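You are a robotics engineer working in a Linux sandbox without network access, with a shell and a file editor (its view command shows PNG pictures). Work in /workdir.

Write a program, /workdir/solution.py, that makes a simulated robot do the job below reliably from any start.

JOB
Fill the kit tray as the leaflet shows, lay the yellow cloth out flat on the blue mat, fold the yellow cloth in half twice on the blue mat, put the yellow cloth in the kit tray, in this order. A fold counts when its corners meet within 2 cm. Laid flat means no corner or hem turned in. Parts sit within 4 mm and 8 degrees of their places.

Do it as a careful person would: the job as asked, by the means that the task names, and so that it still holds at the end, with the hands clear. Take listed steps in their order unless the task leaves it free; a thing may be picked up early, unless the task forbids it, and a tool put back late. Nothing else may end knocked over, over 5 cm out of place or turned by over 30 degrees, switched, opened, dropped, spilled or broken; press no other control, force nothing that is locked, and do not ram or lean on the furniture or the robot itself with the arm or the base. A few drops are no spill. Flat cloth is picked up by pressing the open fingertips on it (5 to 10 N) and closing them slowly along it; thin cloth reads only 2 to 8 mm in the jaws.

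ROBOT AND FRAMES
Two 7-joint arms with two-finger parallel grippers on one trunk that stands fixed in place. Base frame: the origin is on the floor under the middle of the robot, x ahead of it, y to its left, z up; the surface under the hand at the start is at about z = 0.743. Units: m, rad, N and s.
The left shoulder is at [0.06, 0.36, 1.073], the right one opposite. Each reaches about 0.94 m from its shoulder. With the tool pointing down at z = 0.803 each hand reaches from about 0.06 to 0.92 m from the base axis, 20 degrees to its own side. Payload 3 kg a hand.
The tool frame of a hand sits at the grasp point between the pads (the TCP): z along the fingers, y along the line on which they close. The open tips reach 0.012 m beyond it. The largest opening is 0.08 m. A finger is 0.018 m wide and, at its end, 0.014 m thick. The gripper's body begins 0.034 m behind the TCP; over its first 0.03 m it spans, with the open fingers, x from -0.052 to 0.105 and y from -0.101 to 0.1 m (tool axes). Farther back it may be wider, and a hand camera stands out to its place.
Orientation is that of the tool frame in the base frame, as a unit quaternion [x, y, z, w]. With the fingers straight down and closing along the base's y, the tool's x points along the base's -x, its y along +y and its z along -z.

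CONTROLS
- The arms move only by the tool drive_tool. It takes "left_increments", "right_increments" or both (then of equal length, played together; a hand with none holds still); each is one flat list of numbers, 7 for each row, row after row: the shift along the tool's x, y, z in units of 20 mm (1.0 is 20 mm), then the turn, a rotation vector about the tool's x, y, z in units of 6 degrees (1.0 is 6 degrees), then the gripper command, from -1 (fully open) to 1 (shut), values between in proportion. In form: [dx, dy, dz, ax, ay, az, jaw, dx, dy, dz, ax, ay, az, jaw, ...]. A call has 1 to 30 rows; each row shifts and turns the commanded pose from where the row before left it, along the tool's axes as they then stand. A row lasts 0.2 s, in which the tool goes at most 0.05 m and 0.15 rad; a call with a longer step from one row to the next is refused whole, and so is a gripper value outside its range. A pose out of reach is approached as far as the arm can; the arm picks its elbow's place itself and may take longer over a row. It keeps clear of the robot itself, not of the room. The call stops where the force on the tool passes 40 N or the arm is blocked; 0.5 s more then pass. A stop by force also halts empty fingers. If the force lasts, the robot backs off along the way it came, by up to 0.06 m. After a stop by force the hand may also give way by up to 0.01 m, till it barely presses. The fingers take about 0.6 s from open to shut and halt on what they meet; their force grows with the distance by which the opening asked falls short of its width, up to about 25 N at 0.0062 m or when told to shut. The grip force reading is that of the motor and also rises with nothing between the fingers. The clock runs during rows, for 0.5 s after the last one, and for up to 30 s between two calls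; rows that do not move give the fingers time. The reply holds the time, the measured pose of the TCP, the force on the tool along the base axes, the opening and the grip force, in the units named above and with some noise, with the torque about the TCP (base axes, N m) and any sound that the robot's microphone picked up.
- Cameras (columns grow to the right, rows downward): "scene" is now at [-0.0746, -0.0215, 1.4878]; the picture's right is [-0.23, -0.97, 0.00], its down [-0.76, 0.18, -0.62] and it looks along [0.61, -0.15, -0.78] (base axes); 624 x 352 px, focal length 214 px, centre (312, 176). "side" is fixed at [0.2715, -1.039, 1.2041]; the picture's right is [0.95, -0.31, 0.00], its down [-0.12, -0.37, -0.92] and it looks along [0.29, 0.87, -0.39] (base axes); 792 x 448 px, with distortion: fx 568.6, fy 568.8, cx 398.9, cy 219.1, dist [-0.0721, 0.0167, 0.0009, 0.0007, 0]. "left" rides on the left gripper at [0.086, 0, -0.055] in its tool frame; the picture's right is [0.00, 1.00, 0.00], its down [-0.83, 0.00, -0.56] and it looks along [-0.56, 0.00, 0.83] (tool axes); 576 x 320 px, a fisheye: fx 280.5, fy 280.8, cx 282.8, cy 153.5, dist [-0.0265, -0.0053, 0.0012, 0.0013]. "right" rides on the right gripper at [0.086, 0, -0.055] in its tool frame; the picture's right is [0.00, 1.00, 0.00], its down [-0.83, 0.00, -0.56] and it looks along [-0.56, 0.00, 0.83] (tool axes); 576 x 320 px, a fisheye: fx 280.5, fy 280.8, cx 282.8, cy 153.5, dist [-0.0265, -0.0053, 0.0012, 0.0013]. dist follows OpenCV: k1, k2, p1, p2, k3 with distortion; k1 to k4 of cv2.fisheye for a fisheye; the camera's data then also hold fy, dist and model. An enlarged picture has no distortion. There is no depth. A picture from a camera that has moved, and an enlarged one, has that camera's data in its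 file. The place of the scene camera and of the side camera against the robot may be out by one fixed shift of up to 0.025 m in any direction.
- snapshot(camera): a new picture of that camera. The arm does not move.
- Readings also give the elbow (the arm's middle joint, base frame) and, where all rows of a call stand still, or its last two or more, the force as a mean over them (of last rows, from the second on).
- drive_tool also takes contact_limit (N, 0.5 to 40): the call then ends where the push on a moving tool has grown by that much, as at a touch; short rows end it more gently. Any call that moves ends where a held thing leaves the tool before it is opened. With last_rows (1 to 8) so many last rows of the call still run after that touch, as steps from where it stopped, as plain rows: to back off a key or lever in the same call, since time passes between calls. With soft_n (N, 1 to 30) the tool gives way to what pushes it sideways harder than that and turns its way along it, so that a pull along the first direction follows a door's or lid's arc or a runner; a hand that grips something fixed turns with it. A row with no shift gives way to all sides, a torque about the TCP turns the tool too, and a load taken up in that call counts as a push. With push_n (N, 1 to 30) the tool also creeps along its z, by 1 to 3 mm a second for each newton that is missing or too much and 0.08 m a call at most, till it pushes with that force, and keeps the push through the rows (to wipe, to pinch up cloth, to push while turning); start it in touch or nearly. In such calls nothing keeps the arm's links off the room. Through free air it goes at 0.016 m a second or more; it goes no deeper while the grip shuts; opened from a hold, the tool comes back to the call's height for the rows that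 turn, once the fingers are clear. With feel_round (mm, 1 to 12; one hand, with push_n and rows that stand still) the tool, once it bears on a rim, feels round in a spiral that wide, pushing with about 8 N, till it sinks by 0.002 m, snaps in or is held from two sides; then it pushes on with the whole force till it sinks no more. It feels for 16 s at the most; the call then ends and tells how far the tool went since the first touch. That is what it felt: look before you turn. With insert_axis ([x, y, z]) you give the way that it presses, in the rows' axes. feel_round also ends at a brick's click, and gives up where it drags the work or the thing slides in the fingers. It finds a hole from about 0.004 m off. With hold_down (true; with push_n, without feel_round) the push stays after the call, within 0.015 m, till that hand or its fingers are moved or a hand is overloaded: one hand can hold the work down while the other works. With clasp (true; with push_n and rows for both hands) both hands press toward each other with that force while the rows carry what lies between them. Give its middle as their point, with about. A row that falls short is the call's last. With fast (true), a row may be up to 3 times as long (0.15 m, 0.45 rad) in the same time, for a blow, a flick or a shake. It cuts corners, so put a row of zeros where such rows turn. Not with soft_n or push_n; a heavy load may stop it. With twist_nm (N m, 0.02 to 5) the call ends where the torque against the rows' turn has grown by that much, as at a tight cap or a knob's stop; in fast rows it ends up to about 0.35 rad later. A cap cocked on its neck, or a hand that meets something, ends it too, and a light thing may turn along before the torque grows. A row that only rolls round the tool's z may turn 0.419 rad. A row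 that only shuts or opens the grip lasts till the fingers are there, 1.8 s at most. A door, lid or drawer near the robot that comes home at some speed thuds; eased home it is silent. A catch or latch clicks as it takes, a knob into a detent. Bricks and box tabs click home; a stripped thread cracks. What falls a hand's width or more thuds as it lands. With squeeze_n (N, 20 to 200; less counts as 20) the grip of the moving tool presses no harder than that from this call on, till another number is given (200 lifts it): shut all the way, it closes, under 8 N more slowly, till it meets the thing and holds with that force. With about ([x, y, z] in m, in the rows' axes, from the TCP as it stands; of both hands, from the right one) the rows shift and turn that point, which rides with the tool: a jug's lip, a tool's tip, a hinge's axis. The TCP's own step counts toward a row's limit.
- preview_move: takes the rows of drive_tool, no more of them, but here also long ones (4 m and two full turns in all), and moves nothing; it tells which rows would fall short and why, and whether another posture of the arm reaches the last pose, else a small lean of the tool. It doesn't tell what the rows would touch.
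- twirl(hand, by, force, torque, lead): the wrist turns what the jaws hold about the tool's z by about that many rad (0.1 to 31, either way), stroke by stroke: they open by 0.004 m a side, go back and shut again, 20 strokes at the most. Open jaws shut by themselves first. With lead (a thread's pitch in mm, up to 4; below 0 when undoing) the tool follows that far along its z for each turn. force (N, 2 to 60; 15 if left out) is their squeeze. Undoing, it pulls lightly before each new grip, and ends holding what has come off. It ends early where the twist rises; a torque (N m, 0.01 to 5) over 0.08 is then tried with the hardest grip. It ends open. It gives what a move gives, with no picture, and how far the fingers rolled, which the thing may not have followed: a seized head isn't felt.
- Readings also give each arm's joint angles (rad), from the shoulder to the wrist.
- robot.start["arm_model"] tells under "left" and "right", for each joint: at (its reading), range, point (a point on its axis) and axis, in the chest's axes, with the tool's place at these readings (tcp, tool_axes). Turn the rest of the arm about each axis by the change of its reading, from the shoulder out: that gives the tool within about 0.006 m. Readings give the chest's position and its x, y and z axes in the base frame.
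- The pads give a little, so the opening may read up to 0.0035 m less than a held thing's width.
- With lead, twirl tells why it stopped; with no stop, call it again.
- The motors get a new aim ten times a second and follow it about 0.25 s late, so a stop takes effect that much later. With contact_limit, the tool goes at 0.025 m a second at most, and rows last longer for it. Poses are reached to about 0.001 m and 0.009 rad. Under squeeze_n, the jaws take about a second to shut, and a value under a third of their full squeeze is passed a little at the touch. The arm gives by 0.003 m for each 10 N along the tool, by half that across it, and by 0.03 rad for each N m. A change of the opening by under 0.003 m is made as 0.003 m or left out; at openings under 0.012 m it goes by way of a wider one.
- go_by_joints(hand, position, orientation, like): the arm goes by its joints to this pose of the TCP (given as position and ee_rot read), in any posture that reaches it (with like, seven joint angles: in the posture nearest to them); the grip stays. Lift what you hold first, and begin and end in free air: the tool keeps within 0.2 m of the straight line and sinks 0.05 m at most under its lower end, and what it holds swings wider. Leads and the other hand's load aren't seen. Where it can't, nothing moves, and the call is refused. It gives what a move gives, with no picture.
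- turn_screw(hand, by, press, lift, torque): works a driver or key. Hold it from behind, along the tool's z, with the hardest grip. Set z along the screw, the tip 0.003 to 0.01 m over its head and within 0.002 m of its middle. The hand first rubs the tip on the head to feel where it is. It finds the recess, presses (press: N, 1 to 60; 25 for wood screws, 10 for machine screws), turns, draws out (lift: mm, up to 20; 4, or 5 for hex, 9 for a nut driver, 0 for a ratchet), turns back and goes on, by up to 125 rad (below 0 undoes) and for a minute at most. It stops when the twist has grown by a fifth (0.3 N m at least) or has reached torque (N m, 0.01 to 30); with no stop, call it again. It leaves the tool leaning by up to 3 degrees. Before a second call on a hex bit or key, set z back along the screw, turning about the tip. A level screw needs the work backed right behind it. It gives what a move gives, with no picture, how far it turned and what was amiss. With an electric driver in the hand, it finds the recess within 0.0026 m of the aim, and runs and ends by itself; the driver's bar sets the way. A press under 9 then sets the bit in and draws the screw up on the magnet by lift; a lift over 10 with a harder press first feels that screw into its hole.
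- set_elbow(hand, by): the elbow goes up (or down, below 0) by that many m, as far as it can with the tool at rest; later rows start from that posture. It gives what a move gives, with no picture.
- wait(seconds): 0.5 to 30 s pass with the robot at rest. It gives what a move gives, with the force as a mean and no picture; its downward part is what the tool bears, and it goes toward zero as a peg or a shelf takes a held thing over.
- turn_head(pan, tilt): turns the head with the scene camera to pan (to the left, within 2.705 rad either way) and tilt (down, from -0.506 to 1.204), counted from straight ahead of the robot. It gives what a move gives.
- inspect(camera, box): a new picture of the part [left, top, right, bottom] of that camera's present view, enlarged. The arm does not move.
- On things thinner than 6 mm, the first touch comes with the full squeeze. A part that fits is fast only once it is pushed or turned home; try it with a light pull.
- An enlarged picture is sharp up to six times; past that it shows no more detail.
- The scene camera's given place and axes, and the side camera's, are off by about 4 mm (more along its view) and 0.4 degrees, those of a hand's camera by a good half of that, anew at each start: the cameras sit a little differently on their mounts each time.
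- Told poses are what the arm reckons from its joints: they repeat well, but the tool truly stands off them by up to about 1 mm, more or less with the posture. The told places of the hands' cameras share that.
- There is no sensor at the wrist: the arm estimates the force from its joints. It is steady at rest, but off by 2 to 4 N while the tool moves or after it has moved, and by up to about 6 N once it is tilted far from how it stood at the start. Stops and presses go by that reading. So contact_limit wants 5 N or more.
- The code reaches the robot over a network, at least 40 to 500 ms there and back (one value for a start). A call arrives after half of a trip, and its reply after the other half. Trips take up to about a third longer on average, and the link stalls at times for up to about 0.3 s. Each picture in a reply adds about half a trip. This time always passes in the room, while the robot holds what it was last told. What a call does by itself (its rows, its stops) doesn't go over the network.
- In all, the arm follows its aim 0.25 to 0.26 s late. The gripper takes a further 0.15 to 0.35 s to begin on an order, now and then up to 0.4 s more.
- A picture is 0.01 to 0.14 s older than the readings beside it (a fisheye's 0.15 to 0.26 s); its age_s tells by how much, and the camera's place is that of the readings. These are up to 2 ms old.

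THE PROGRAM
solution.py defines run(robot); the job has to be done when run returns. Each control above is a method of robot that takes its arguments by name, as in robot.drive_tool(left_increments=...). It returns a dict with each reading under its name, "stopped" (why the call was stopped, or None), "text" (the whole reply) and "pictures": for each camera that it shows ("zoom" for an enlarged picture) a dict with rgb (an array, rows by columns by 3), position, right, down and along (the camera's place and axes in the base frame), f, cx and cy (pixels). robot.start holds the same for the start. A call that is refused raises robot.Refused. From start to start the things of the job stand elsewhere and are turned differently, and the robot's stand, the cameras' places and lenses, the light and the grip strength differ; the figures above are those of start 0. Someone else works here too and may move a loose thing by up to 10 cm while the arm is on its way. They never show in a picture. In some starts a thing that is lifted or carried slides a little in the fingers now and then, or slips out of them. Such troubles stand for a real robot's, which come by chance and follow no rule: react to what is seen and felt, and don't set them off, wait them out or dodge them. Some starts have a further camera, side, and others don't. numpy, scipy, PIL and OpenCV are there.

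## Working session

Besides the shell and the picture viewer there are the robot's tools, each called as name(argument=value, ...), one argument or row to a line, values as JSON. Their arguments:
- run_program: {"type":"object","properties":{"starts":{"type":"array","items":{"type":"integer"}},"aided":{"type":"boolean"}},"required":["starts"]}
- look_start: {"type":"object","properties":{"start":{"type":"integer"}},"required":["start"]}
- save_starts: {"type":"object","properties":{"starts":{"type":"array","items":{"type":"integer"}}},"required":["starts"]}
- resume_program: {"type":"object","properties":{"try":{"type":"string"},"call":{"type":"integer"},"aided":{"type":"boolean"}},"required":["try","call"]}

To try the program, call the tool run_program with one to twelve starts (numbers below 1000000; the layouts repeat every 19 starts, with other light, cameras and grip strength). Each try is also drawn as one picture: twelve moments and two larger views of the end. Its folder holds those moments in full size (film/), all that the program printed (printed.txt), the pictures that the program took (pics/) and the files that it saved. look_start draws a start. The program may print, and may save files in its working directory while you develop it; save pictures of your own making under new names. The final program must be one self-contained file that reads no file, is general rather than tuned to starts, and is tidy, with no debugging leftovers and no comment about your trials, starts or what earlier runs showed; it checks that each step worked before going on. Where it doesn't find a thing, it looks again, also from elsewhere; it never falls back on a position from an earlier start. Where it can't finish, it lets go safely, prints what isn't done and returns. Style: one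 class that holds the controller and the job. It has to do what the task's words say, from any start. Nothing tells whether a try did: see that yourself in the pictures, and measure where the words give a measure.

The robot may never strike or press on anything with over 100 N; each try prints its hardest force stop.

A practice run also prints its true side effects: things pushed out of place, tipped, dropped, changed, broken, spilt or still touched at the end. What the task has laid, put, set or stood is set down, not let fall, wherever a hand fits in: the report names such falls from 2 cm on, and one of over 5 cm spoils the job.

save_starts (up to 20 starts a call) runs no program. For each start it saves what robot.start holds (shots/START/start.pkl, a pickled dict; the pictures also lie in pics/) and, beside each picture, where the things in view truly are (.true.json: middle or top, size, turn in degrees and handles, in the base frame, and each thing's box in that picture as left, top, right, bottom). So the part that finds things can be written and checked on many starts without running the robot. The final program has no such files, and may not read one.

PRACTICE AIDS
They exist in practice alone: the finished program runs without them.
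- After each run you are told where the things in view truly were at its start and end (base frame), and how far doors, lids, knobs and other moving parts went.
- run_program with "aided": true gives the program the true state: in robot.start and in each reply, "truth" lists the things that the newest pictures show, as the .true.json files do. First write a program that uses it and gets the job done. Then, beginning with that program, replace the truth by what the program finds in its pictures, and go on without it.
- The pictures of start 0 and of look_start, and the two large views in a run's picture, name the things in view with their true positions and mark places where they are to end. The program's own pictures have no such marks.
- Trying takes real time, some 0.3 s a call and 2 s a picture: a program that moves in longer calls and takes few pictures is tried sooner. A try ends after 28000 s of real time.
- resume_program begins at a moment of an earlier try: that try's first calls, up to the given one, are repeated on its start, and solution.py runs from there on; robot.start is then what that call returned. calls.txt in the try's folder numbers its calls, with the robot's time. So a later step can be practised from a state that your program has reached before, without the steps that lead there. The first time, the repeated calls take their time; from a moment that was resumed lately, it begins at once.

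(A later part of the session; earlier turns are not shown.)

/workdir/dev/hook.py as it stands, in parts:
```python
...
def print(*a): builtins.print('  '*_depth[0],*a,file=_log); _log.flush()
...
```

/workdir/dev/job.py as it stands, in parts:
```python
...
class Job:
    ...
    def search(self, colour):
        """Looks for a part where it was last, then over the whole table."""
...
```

View /workdir/dev/m.png

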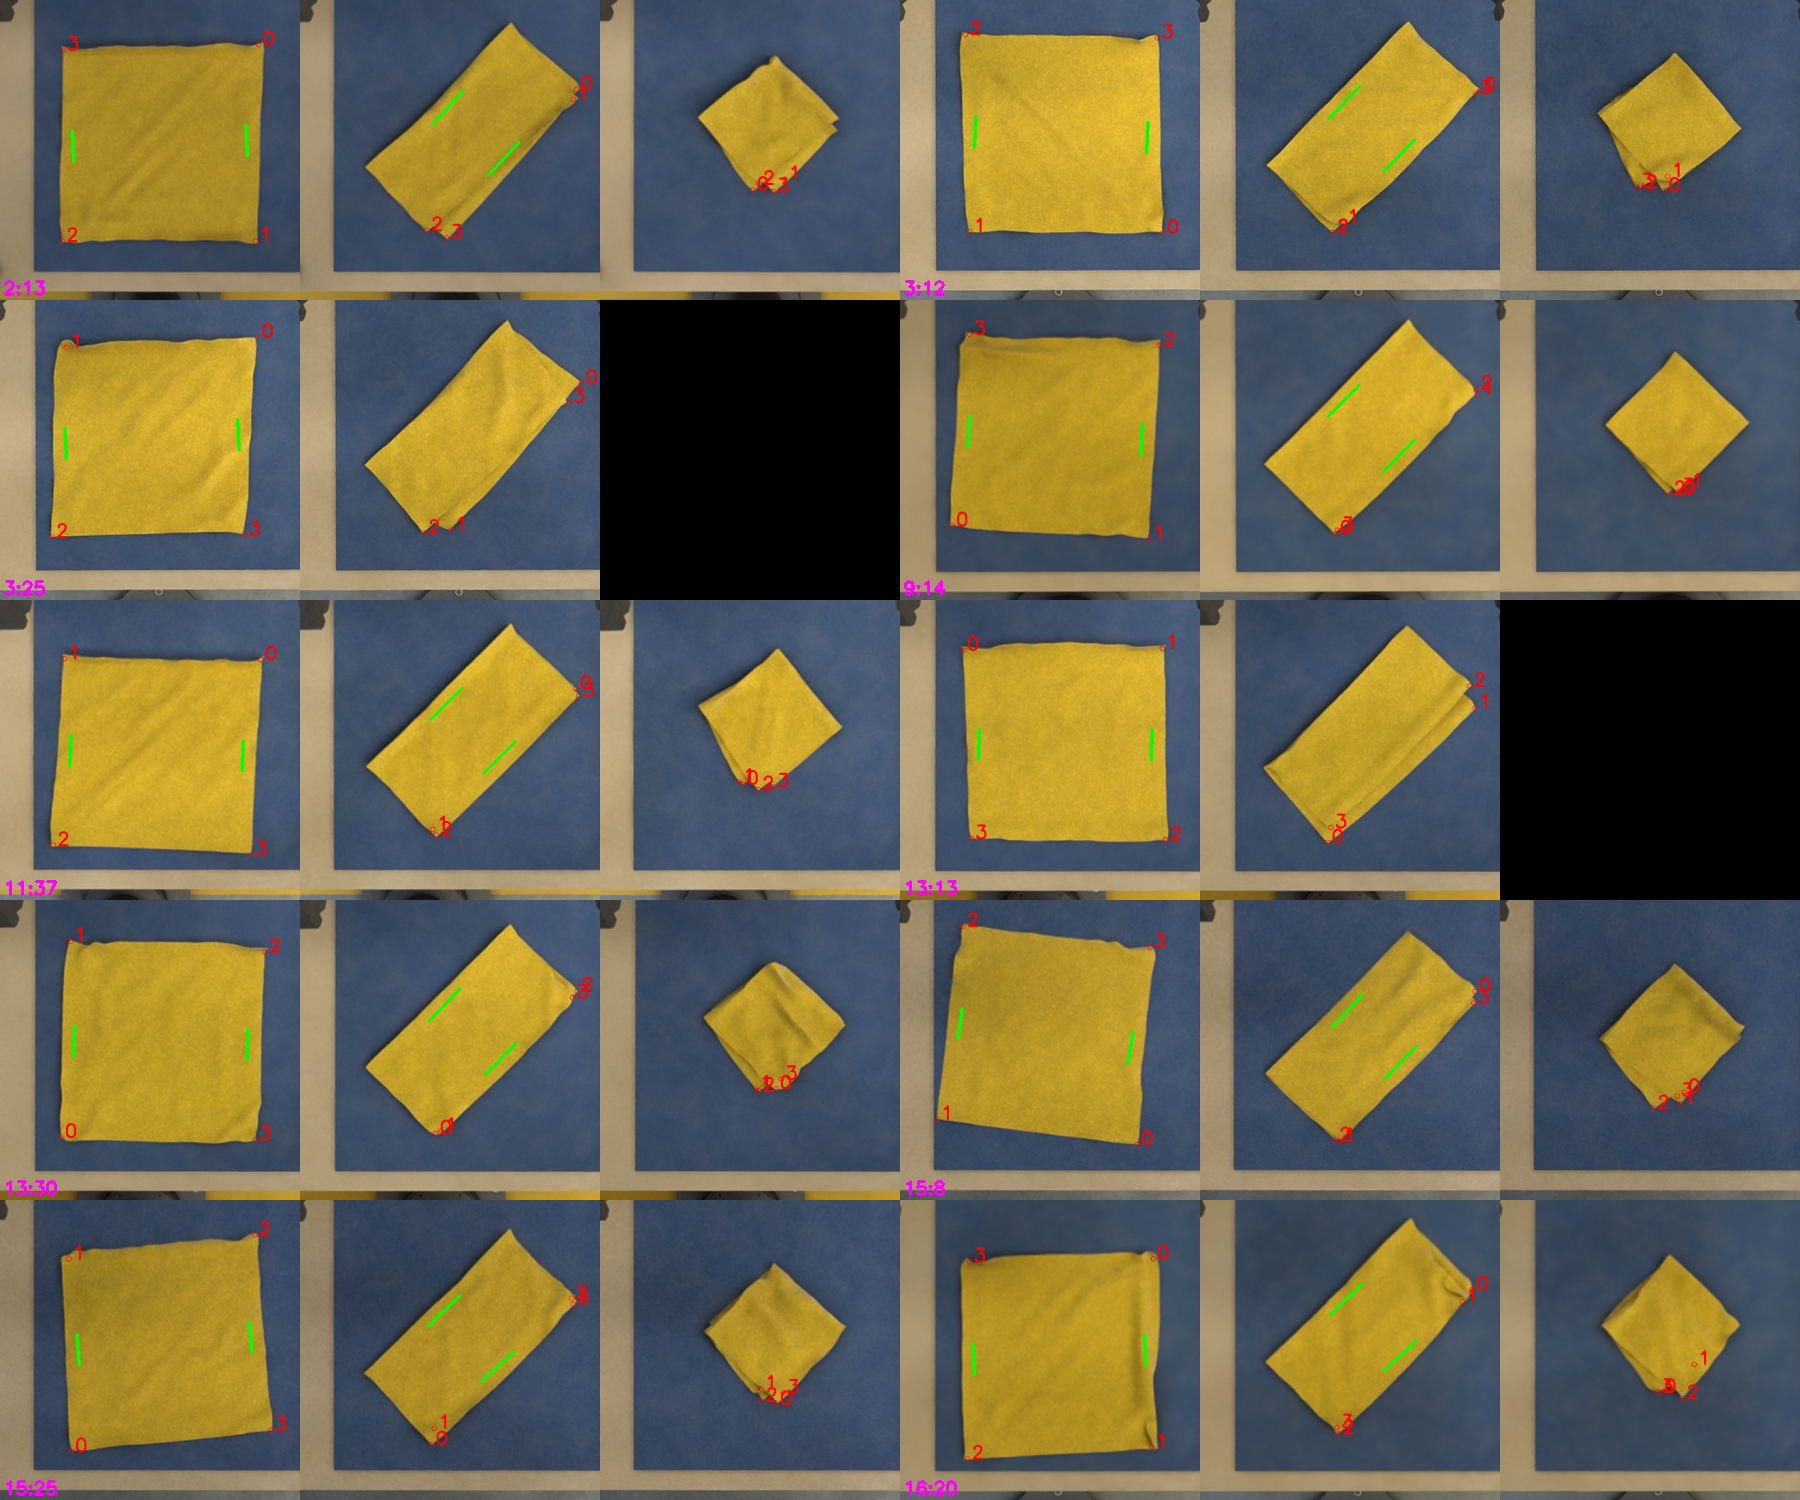

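```bash
cd /workdir; cat > dev/an1.py <<'E'
import sys,glob,re,pickle,numpy as np
run=sys.argv[1]
H=lambda a:np.array([np.cos(np.radians(a)),np.sin(np.radians(a))])
def K(d,v): p=pickle.load(open(f'{d}/o{v:02d}.pkl','rb')); return np.array(p['truth']['own_corners']),p['mat'],p['outline']
for d in sorted(glob.glob(f'/workdir/runs/{run}_start*'),key=lambda d:int(d.split('start')[-1])):
    v=None; pin=None; st=None
    for l in open(d+'/log.txt'):
        if 'print(' in l: continue
        m=re.search(r'VIEW (\d+)',l)
        if m: v=int(m.group(1))
        if 'RES flat' in l: v0=v+1; st='flat'
        m=re.search(r"push_n': 9}  l\[([^\]]*)\].* r\[([^\]]*)\] F",l)
        if m and st=='flat': L,R=(np.array(eval(g))[:2] for g in m.groups()); st=None
        if 'RES f1' in l:
            k0,mat,_=K(d,v0); k1,_,o=K(d,v); end=np.array([min(mat[0],.645),mat[1]])+0.055*H(45)
            order=[int(np.argmax(k0[:,:2]@H(a))) for a in (-135,-45,135,45)]
            a=(L-R)/np.linalg.norm(L-R); n=np.array([a[1],-a[0]])
            pre=[abs((k0[i,:2]-R)@n) for i in order]; post=[(end-k1[i,:2])@H(45) for i in order]; side=[(k1[i,:2]-end)@H(135) for i in order]
            f=lambda x:' '.join('%4d'%(1000*q) for q in x)
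            print(d.split('start')[-1].rjust(2),v0,'| pre topR botR topL botL',f(pre),'| post',f(post),'| side',f(side),'| z',f(k1[order,2]-.744),'| spine %d'%(1000*((o-end)@H(45)).max()))
print()
for d in sorted(glob.glob(f'/workdir/runs/{run}_start*'),key=lambda d:int(d.split('start')[-1])):
    on=False
    for l in open(d+'/log.txt'):
        if 'turn_over arr' in l: on=True
        if 'RES par' in l: par=l.split()[-1]
        if on and 'apart' in l: ap=float(l.split()[2])-0.012*('True' in l)
        m=re.search(r'VIEW (\d+)',l)
        if m and on:
            on=False; k,mat,o=K(d,int(m.group(1))); ar=float(l.split('area')[1].split()[0])
            if ar>0.8:
                out=[]
                for s in (-1,1):
                    i=int(np.argmax(k[:,:2]@H(45*s))); e=k[i]-[mat[0]+0.10,mat[1]+0.01+s*ap/2,.744]; out.append('%4d %4d %3d'%(1000*e[0],1000*s*e[1],1000*e[2])+f' c{i}')
                print(d.split('start')[-1].rjust(2),par,ar,' | '.join(out))
E
python3 dev/an1.py 038
```

```text
 2 13 | pre topR botR topL botL  146  142  137  143 | post  131  124  114  143 | side -138 -152  149  137 | z   14    9    1    0 | spine 15
 3 12 | pre topR botR topL botL  141  145  146  142 | post  128  127  123  123 | side -154 -147  125  145 | z    7    0    2    0 | spine 19
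 3 25 | pre topR botR topL botL  147  141  133  143 | post  129  122  114  140 | side -130 -163  155  124 | z    0    5    2    0 | spine 21
 9 14 | pre topR botR topL botL  146  138  140  141 | post  130  123  127  126 | side -148 -153  143  138 | z    0    0    7    0 | spine 20
11 37 | pre topR botR topL botL  147  139  139  134 | post  133  123  130  121 | side -147 -152  144  142 | z    4    2   16    0 | spine 15
13 13 | pre topR botR topL botL  138  142  137  139 | post  113  141  116  128 | side -148 -131  142  161 | z    7    0    4    0 | spine 16
13 30 | pre topR botR topL botL  138  137  142  145 | post  128  125  127  130 | side -139 -151  143  135 | z    1    0    0    0 | spine 16
15 8 | pre topR botR topL botL  140  149  145  141 | post  115  126  130  125 | side -158 -144  137  142 | z    0    2    6    0 | spine 18
15 25 | pre topR botR topL botL  141  146  147  134 | post  127  119  125  111 | side -142 -147  149  130 | z    6    9   10    7 | spine 19
16 20 | pre topR botR topL botL  142  133  144  145 | post  122  120  130  122 | side -124 -147  141  136 | z   16    0   16    8 | spine 21

 2 22 0.909   24   13  10 c0 |   16   21  14 c3
 2 22 0.852   25   12  10 c2 |   -3   40  20 c3
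 2 22 0.812    4   -4  35 c1 |  -25    9  14 c0
 3 22 0.813   12   29  18 c0 |  -12   51   1 c1
 3 22 0.914   34   12   8 c3 |   39   18   7 c2
 3 22 0.872   23   25   5 c0 |   13   21  17 c1
 7 22 0.89   14    0   7 c0 |   31   16  11 c1
 9 32 0.916   23   26  15 c2 |   39   21   7 c3
11 32 0.881   22   30  13 c0 |   20   30  14 c1
13 22 0.892   19   17  10 c2 |   14   22  14 c3
13 22 0.916   18   19  14 c1 |   16   21  14 c0
13 22 0.924   16   20  14 c2 |   29   10   6 c1
14 32 0.906   35   27   7 c0 |    8   24  22 c1
15 22 0.895   53    9   1 c2 |   18   13   0 c1
16 22 0.915   19   24  14 c3 |   17   18  15 c2
16 22 0.865   -5   24  16 c0 |   31   12   0 c1
16 22 0.918   20   24  14 c3 |   19   16  13 c2
16 22 0.829   -3   22  22 c0 |    7   -4  27 c1
16 22 0.891   13   14  17 c0 |   27    9   6 c3
```

```bash
cd /workdir; ls; ls dev; wc -l dev/job.py dev/cloth.py; cat dev/cloth.py
```

```text
__pycache__
dev
pics
runs
shots
solution.py
start0
020_start0.png
020_start7.png
an1.py
base.py
chain.py
chook.py
chroma.py
cloth.py
cloth_old.py
crops.py
d1.py
d2.py
d3.py
e1.py
e10.py
e11.py
e12.py
e13.py
e14.py
e15.py
e16.py
e17.py
e18.py
e2.py
e3.py
e4.py
e5.py
e6.py
e7.py
e8.py
e9.py
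ev.sh
foldsheet.py
hook.py
job.py
last.sh
layouts.txt
m.png
m2.png
mk.sh
mkr.sh
mont.py
rack.py
sheet.py
summ.py
t1.py
t2.py
tile.py
vw.sh
  629 dev/job.py
  398 dev/cloth.py
 1027 total

    # ------------------------------------------------------------------ seeing the cloth

    def outline(self, picture, centre):
        """The cloth's outline as points 2 mm apart, anticlockwise; None where no cloth is seen."""
        grid = self.grid(centre, 0.38, 0.001)
        mask = np.uint8(self.plan(picture, grid, CLOTH_TOP, self.tint(picture['rgb'], 'yellow')) > 0.5)
        mask = cv2.morphologyEx(cv2.morphologyEx(mask, cv2.MORPH_CLOSE, np.ones((3, 3))), cv2.MORPH_OPEN, np.ones((3, 3)))
        contours = cv2.findContours(mask, cv2.RETR_EXTERNAL, cv2.CHAIN_APPROX_NONE)[0]
        cells = max(contours, key=cv2.contourArea)[:, 0] if contours else None
        if cells is None or cv2.contourArea(cells) < 3000:
            return None
        points = grid[cells[:, 1], cells[:, 0]]
        points = sum(np.roll(points, k, axis=0) for k in range(-2, 3)) / 5
        points = np.vstack([points, points[:1]])
        run = np.r_[0, np.cumsum(np.linalg.norm(np.diff(points, axis=0), axis=1))]
        points = np.stack([np.interp(np.arange(0, run[-1], 0.002), run, column) for column in points.T], 1)
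        return points if cv2.contourArea(np.float32(points), True) > 0 else points[::-1]

    def see_cloth(self, hand='right', offset=(0.0, 0.02)):
        spot = self.mat + offset
        return self.outline(self.overview(hand, spot, CLOTH_BOX, 0.52), spot)

    def bend(self, outline, span=12):
        """For each point of the outline: the way into the cloth, and how sharply it turns outward there."""
        ahead, back = (self.unit(np.roll(outline, k, axis=0) - outline) for k in (-span, span))
        inward = self.unit(ahead - back) @ np.array([[0, 1], [-1, 0]])
        return inward, np.sum(inward * ahead, axis=1)

    def tip(self, outline, standing_out):
        """The index of the outline's point that best joins standing out with being sharp."""
        return int(np.argmax(standing_out + 0.04 * self.bend(outline)[1]))

    def corners(self, outline, turn=0):
        """The indices of the points that stand out most to the near right, far right, far left and near left."""
        turn = self.nearest(cv2.minAreaRect(np.float32(outline))[2], turn, 90)
        return [int(np.argmax(outline @ self.heading(turn + angle))) for angle in (-135, -45, 45, 135)]

    def square(self, outline, turn=0):
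        """Where the edges meet at the four corners, and by how much the cloth falls short of each."""
        points, missing = [], []
        for i in self.corners(outline, turn):
            lines = [cv2.fitLine(np.float32(np.roll(outline, -i, axis=0)[part]), cv2.DIST_L1, 0, 1e-5, 1e-3).ravel()
                     for part in (np.s_[18:48], np.s_[-48:-18])]
            ways = np.stack([lines[0][:2], -lines[1][:2]], 1)
            if abs(np.linalg.det(ways)) < 0.5:
                points.append(outline[i])
                missing.append(0.03)
                continue
            point = lines[0][2:] + lines[0][:2] * np.linalg.solve(ways, lines[1][2:] - lines[0][2:])[0]
            out = self.unit(point - outline.mean(axis=0))
            points.append(point)
            missing.append(point @ out - (outline @ out).max())
        return np.array(points), np.array(missing)

    @staticmethod
    def sides(points):
        """The lengths of the right, far, left and near side."""
        return np.linalg.norm(np.roll(points, -1, axis=0) - points, axis=1)

    @staticmethod
    def share(outline):
        """The outline's area as a share of the flat cloth's."""
        return cv2.contourArea(np.float32(outline)) / SIDE ** 2

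    def find_cloth(self):
        """The outline, seen from above the mat or else from above the rest of the table."""
        for offset in ((0, 0.02), (0.08, 0.3), (-0.1, 0.3), (0, -0.3), (0.1, 0.45)):
            for _ in range(2):
                hand = 'left' if offset[1] > 0.17 else 'right'
                self.use(hand)
                outline = self.see_cloth(hand, offset)
                if outline is None:
                    break
                middle = outline.mean(axis=0) - self.mat
                if np.abs(middle - offset).max() < 0.13:
                    return outline
                offset = np.clip(middle, [-0.15, -0.35], [0.12, 0.45])
        raise LookupError('the cloth is not to be seen')

    # ------------------------------------------------------------------ handling the cloth

    @staticmethod
    def farthest(hand, y, z):
        """The greatest x that the hand reaches with its fingers down."""
        radius = np.sqrt(0.719 ** 2 - (z - 0.863) ** 2) + 0.07
        return SHOULDER[hand][0] + np.sqrt(max(radius ** 2 - (y - SHOULDER[hand][1]) ** 2, 0))

    def clear(self, hand, spots):
        """For each spot, whether the hand can pinch there: within its reach, on the table and off the tray."""
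        return ((np.linalg.norm(spots - SHOULDER[hand], axis=-1) < 0.78) & (spots[..., 0] > self.mat[0] - 0.215)
                & ((np.abs(spots - self.tray) - np.array(TRAY_SIDES) / 2).max(axis=-1) > 0.065))

    def holds_cloth(self, *hands):
        return all(self.opening[hand] == 0 and self.width(hand) > 0.0008 for hand in hands)

    def pair(self, middle, apart, z, direction=90, **more):
        """A leg for both hands side by side; direction is the way from the right one to the left one."""
        half = self.heading(direction) * apart / 2
        return {'left': dict(at=[*middle + half, z], yaw=direction - 180, **more),
                'right': dict(at=[*middle - half, z], yaw=direction, **more)}

    def across(self, right, left):
        """Grips for both hands at these spots, with the jaws closing across the line between them."""
        direction = self.nearest(self.angle(left - right), 90, 360)
        return {'left': (left, direction - 180), 'right': (right, direction)}

    def apart(self):
        return float(np.linalg.norm(self.aim['left'][0] - self.aim['right'][0]))

    def touch(self, grips, jaws, lean=0):
        """Brings the fingertips down to just above the cloth; grips gives each hand its spot and yaw."""
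        def leg(rise, wider=0.0, **more):
            return {hand: dict(at=[*spot + wider * self.unit(spot - middle), TOUCH - MAT + self.floor(spot) + rise],
                               yaw=yaw, pitch=lean, **more) for hand, (spot, yaw) in grips.items()}

        middle = np.mean([spot for spot, _ in grips.values()], axis=0)
        return self.move({hand: self.raised(hand, 0.84) for hand in grips}, leg(0.13, 0.08, jaws=jaws), leg(0.04),
                         dict(leg(0.012), step=0.015), dict(leg(0.002 + lean / 6000), step=0.004), step=0.05)

    def pinch(self, grips, jaws=0.045, lean=0):
        """Presses open fingertips on the cloth and closes them slowly along it."""
        if not self.touch(grips, jaws, lean):
            return False
        self.move({**{hand: {} for hand in grips}, 'rows': 5}, {**{hand: dict(jaws=0.0) for hand in grips}, 'rows': 4},
                  rest=3, push_n=9)
        self.move({hand: self.raised(hand, TOUCH + 0.03) for hand in grips}, step=0.015)
        return self.holds_cloth(*grips)

    def pinch_edge(self, hand, outline, i, inset, yaw=None):
        inward = self.bend(outline)[0][i]
        yaw = self.nearest(self.angle(inward) + 90, EASY_YAW[hand] if yaw is None else yaw)
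        return self.pinch({hand: (outline[i] + inset * inward, yaw)})

    def release(self, *hands, jaws=0.04):
        self.move({hand: dict(jaws=jaws) for hand in hands}, rest=1)
        self.move({hand: self.raised(hand, 0.85) for hand in hands}, step=0.025)

    def put_down(self):
        """Lowers what the hands hold onto the mat, opens them and takes them apart."""
        holding = [hand for hand in HANDS if self.holds_cloth(hand)]
        if len(holding) == 1 and self.aim[holding[0]][0][2] > 0.83:
            self.use(holding[0])
            self.move({holding[0]: dict(at=[*self.mat + [-0.03, -0.02], 0.95])},
                      {holding[0]: dict(at=[*self.mat + [-0.03, 0.13], 0.82])})
        low = {hand: dict(at=[*self.aim[hand][0][:2], 0.775]) for hand in holding if self.aim[hand][0][2] > 0.776}
        if low:
            self.move(low, step=0.02, contact_limit=12)
        self.release(*HANDS)
        self.part()

    def part(self):
        """Takes hands that stand close together up and away from each other."""
        if self.apart() < 0.25:
            away = 0.06 * self.unit(self.aim['left'][0] - self.aim['right'][0])
            self.move({hand: self.raised(hand, 0.83) for hand in HANDS},
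                      {hand: dict(at=np.add(self.raised(hand, 0.87)['at'], sign * away), pitch=0)
                       for hand, sign in zip(HANDS, (1, -1))}, step=0.05)

    def swing(self, legs):
        """Swings the hanging cloth out behind the hands and lays it down after them, so that nothing tucks under."""
        if not self.move(legs[0], step=0.05, rest=3):
            return False
        self.move(*[dict(leg, rows=1) for leg in legs[1:]], fast=True)
        for hand in legs[0]:
            if abs(self.state[hand + '_joint angles'][2]) > 0.8:
                self.call('set_elbow', hand=hand, by=0.3)
        return self.holds_cloth(*legs[0])

    def trail(self):
        """Lets the cloth hang from the left hand and lays it out at full length, to the left."""
        self.use('left')
        y = max(self.mat[1] - 0.05, -0.15)
        x = np.clip(self.mat[0] - 0.05, 0.44, self.farthest('left', y, TOUCH + TRAIL[0][1]))
        self.move({'left': self.raised('left', 0.95)}, step=0.05)
        return self.swing([{'left': dict(at=[x, y + along, TOUCH + rise], yaw=-90)} for along, rise in TRAIL])

    def lay(self, end, apart, length, direction=90, way=1):
        """Lays down what hangs by this length between the hands, so that they arrive at the end."""
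        forward = way * self.heading(direction - 90)
        return self.swing([self.pair(end - back * length * forward, apart, TOUCH + max(rise * length, 0.009), direction)
                           for back, rise in SWING])

    def spread(self, end, widest, length=0.29, way=1):
        """Lets the cloth hang between both hands, as taut as it gets up to the widest, and lays it down along x."""
        top = TOUCH + length
        far = min(self.farthest('left', end[1] + widest / 2, top), self.farthest('right', end[1] - widest / 2, top))
        end = np.array([min(end[0], far + 0.03 if way > 0 else far - length), end[1]])
        start, apart = end - [way * SWING[0][0] * length, 0], min(self.apart(), widest)
        if not self.move({hand: self.raised(hand, 0.9) for hand in HANDS}, self.pair(start, apart, top)):
            return False
        taut = not self.move(self.pair(start, widest, top), step=0.003, rest=1, contact_limit=5)
        print('apart', apart, self.apart(), taut)
        return self.holds_cloth(*HANDS) and self.lay(end, self.apart() - 0.012 * taut, length, way=way)

    # ------------------------------------------------------------------ laying the cloth flat

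    def fetch(self, outline):
        """Brings the cloth from the tray, or from beside it, to the middle of the mat."""
        spots = np.vstack([outline[::5] + share * (outline.mean(axis=0) - outline[::5]) for share in (0.25, 0.6, 0.9)])
        in_tray = np.abs(spots - self.tray - [CLOTH_PLACE, 0]).max(axis=1) < 0.055
        spots = spots[in_tray | self.clear('right', spots)]
        if not len(spots):
            raise LookupError('the cloth lies where no hand can pinch it')
        self.use('right')
        if self.pinch({'right': (spots[np.argmax(spots[:, 1])], 0)}):
            self.move({'right': self.raised('right', 1.12)}, step=0.03)
            self.move({'right': dict(at=[*self.mat + [-0.07, -0.05], 1.12])}, step=0.03)

    def far_tip(self, outline):
        """The index of the tip that lies farthest from the left hand, and each point's distance from that hand."""
        held = self.position('left')[:2]
        reach = np.linalg.norm(outline - held, axis=1)
        return self.tip(outline, reach * (outline[:, 1] < held[1])), reach

    def take_corner(self, outline):
        """Hangs the cloth by one tip after the other till its length shows that the left hand has a corner."""
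        i = self.tip(outline, np.linalg.norm(outline - outline.mean(axis=0), axis=1) + self.clear('left', outline))
        for needed in (0.33, 0.31, 0.29, 0.27, 0.25):
            if not self.holds_cloth('left'):
                self.use('left')
                if not self.pinch_edge('left', outline, i, 0.025):
                    return None
            if not self.trail():
                return None
            outline = self.see_cloth(offset=(-0.04, 0.1))
            i, reach = self.far_tip(outline)
            print('length', reach[i])
            if reach[i] > needed:
                return outline
            self.release('left')
        return None

    def unfold(self, outline):
        """Stretches the cloth from corner to corner, so that a third corner shows, and spreads it by that one."""
        outline = self.take_corner(outline)
        if outline is None:
            return False
        for _ in range(3):
            i, reach = self.far_tip(outline)
            j = max((i + 45) % len(outline), (i - 45) % len(outline), key=lambda j: reach[j])
            if self.pinch_edge('right', outline, j, 0.016):
                break
            outline = self.see_cloth(offset=(-0.04, 0.1))
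        else:
            return False
        if not self.spread(np.maximum(self.mat + [-0.1, 0.06], [0.4, -1]), min(self.apart() + 0.05, 0.35), 0.26, -1):
            return False
        self.release('right')
        for _ in range(3):
            outline = self.see_cloth(offset=(-0.04, 0.0))
            i, held = self.tip(outline, outline[:, 0]), self.position('left')[:2]
            j = min((i + 22) % len(outline), (i - 22) % len(outline), key=lambda j: np.linalg.norm(outline[j] - held))
            direction = self.angle(held - outline[j])
            if np.linalg.norm(held - outline[j]) < 0.14 or not 40 < direction < 150:
                return False
            self.move({'left': dict(yaw=direction - 180)})
            if self.pinch_edge('right', outline, j, 0.016, direction):
                return self.spread(self.mat + [0.10, 0.03], min(self.apart() + 0.04, 0.24))
        return False

    def turn_over(self, outline):
        """Lifts the cloth by its near hem, a little way in from the corners, and lays it on its other face."""
        grips, ends = [], self.corners(outline)[::3]
        inward = self.heading(self.angle(outline[ends[1]] - outline[ends[0]]) - 90)
        for i, way in zip(ends, (-1, 1)):
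            j = (i + way * self.ALONG // 2) % len(outline)
            grips.append(outline[j] + self.INSET * inward)
        return self.pinch(self.across(*grips)) and self.spread(self.mat + [0.10, 0.01], min(self.apart() + 0.02, 0.297 - 0.002 * self.ALONG))

    def unroll(self, outline, k):
        """Pushes a corner that lies turned in on top up and over with a fingertip, and presses it down."""
        points, missing = self.square(outline)
        out, flap = self.unit(points[k] - points.mean(axis=0)), max(missing[k], 0.022)
        hand = HANDS[k < 2]
        self.use(hand)
        yaw = self.nearest(self.angle(out), EASY_YAW[hand])
        if self.touch({hand: (points[k] - (2 * flap + 0.03) * out, yaw)}, 0.0):
            self.move(*[{hand: dict(at=[*points[k] - (inside * flap + 0.009) * out, TOUCH + rise * flap])}
                        for inside, rise in UNROLL], step=0.004)
            self.move({hand: {}, 'rows': 5}, push_n=6)
        self.move({hand: self.raised(hand, 0.83)})

    def smooth(self, outline, side):
        """Presses on the two far or near corners and draws them outward and apart."""
        right, left = self.square(outline)[0][[1, 2] if side > 0 else [0, 3]]
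        direction, inset = self.angle(left - right), 0.02
        along, out = self.heading(direction), self.heading(direction - 90 * side)
        if self.touch(self.across(right + inset * (along - out), left - inset * (along + out)), 0.0):
            middle, z, wide = (left + right) / 2, self.aim['left'][0][2], SIDE - inset - 0.004
            self.move({'left': {}, 'right': {}, 'rows': 5}, self.pair(middle, (self.apart() + wide) / 2, z, direction),
                      self.pair(middle, wide, z, direction), step=0.005, push_n=6)
        self.move({hand: self.raised(hand, 0.83) for hand in HANDS})

    def on_mat(self, outline):
        return bool(np.all(np.abs(outline - self.mat) < np.array(MAT_SIDES) / 2))

    def is_flat(self, outline):
        points, missing = self.square(outline)
        sides = self.sides(outline[self.corners(outline)])
        print('missing', np.round(missing * 1000), 'sides', np.round(self.sides(points) * 1000), np.round(sides * 1000))
        return self.on_mat(outline) and self.share(outline) > 0.89 and missing.max() < 0.01 and sides.min() > 0.276

    def has_near_hem(self, outline):
        right, left = outline[self.corners(outline)[::3]]
        return (self.share(outline) > 0.55 and 0.23 < np.linalg.norm(left - right) < 0.33
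                and abs(self.angle(left - right) - 90) < 40 and self.clear('right', right) and self.clear('left', left))

    def lay_flat(self):
        tried, turns = set(), 0
        for _ in range(40):
            outline = self.find_cloth()
            if self.is_flat(outline):
                return
            points, missing = self.square(outline)
            nearly = self.on_mat(outline) and self.share(outline) > 0.84 and self.sides(points).min() > 0.262
            turned_in = [k for k in range(4) if missing[k] >= 0.01]
            to_do = [('corner', k) for k in turned_in] if turned_in else [('hem', -1), ('hem', 1)]
            to_do = [step for step in to_do if nearly and step not in tried]
            if to_do:
                tried.add(to_do[0])
                (self.unroll if turned_in else self.smooth)(outline, to_do[0][1])
                continue
            tried.clear()
            if self.has_near_hem(outline) and (nearly or turns < 3):
                turns += 1
                self.turn_over(outline)
            elif self.clear('left', outline).mean() > 0.25:
                turns = 0
                self.unfold(outline)
            else:
                self.fetch(outline)
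            self.put_down()
        raise LookupError('the cloth could not be laid flat')

    # ------------------------------------------------------------------ folding and stowing

    def is_folded(self, outline, folds):
        """Whether the outline is that of the cloth after so many folds with corners that meet."""
        if folds == 0:
            return self.is_flat(outline)
        width, length = sorted(cv2.minAreaRect(np.float32(outline))[1])
        full = self.share(outline) * SIDE ** 2 / (width * length)
        print('folded', folds, round(width, 4), round(length, 4), round(full, 3), np.round(self.square(outline, -45)[1] * 1000))
        return 0.135 < width < 0.162 and full > 0.88 and (0.275 < length < 0.312 if folds == 1 else length < 0.165)

    def fold(self, number):
        """Lifts the cloth by the two ends of the fold's line and lays both halves down together."""
        turn, direction, jaws, lean = FOLDS[number - 1]
        for _ in range(3):
            outline = self.find_cloth()
            if self.is_folded(outline, number):
                return True
            if not self.is_folded(outline, number - 1):
                return False
            points = self.square(outline, turn)[0]
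            right, left = (points[0] + points[1]) / 2, (points[2] + points[3]) / 2
            along = self.unit(left - right)
            line = np.abs((outline - right) @ self.heading(self.angle(along) + 90)) < 0.012
            ends = (outline[line] - right) @ along
            right, left = right + (ends.min() + 0.018) * along, right + (ends.max() - 0.018) * along
            if self.pinch(self.across(right, left), jaws, lean):
                end = np.array([min(self.mat[0], 0.645), self.mat[1]]) + 0.055 * self.heading(direction - 90)
                if self.move({hand: self.raised(hand, TOUCH + 0.165) for hand in HANDS}, step=0.025):
                    self.lay(end, self.apart(), 0.165, direction)
            self.put_down()
        return False

    def stow(self):
        """Lifts the folded cloth by its last fold and draws it over the tray's left rim into the free part."""
        self.find_tray()
        along, left = self.heading(self.tray_turn), self.heading(self.tray_turn + 90)
        place = self.tray + CLOTH_PLACE * along
        for _ in range(3):
            outline = self.find_cloth()
            if not self.is_folded(outline, 2):
                return False
            if np.abs((outline - place) @ np.stack([along, left], 1)).max() < 0.11:
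                return True
            ends = self.square(outline, -45)[0][[1, 2]]
            outward = self.angle(ends[1] - ends[0]) - 90
            spot = ends.mean(axis=0) - 0.018 * self.heading(outward)
            if not self.clear('right', spot):
                return False
            legs = [{'right': dict(at=[*place + y * left, z], yaw=self.tray_turn)} for y, z in OVER_RIM]
            if self.pinch({'right': (spot, outward + 90)}, 0.065):
                self.move({'right': self.raised('right', OVER_RIM[0][1])}, legs[0], step=0.02, rest=2)
            if self.holds_cloth('right'):
                self.move(*legs[1:], step=0.02)
            self.release('right', jaws=0.03)
        return False

    def pack_cloth(self):
        for _ in range(6):
            self.lay_flat()
            if self.fold(1) and self.fold(2) and self.stow():
                return
        raise LookupError('the cloth did not stay folded')
```

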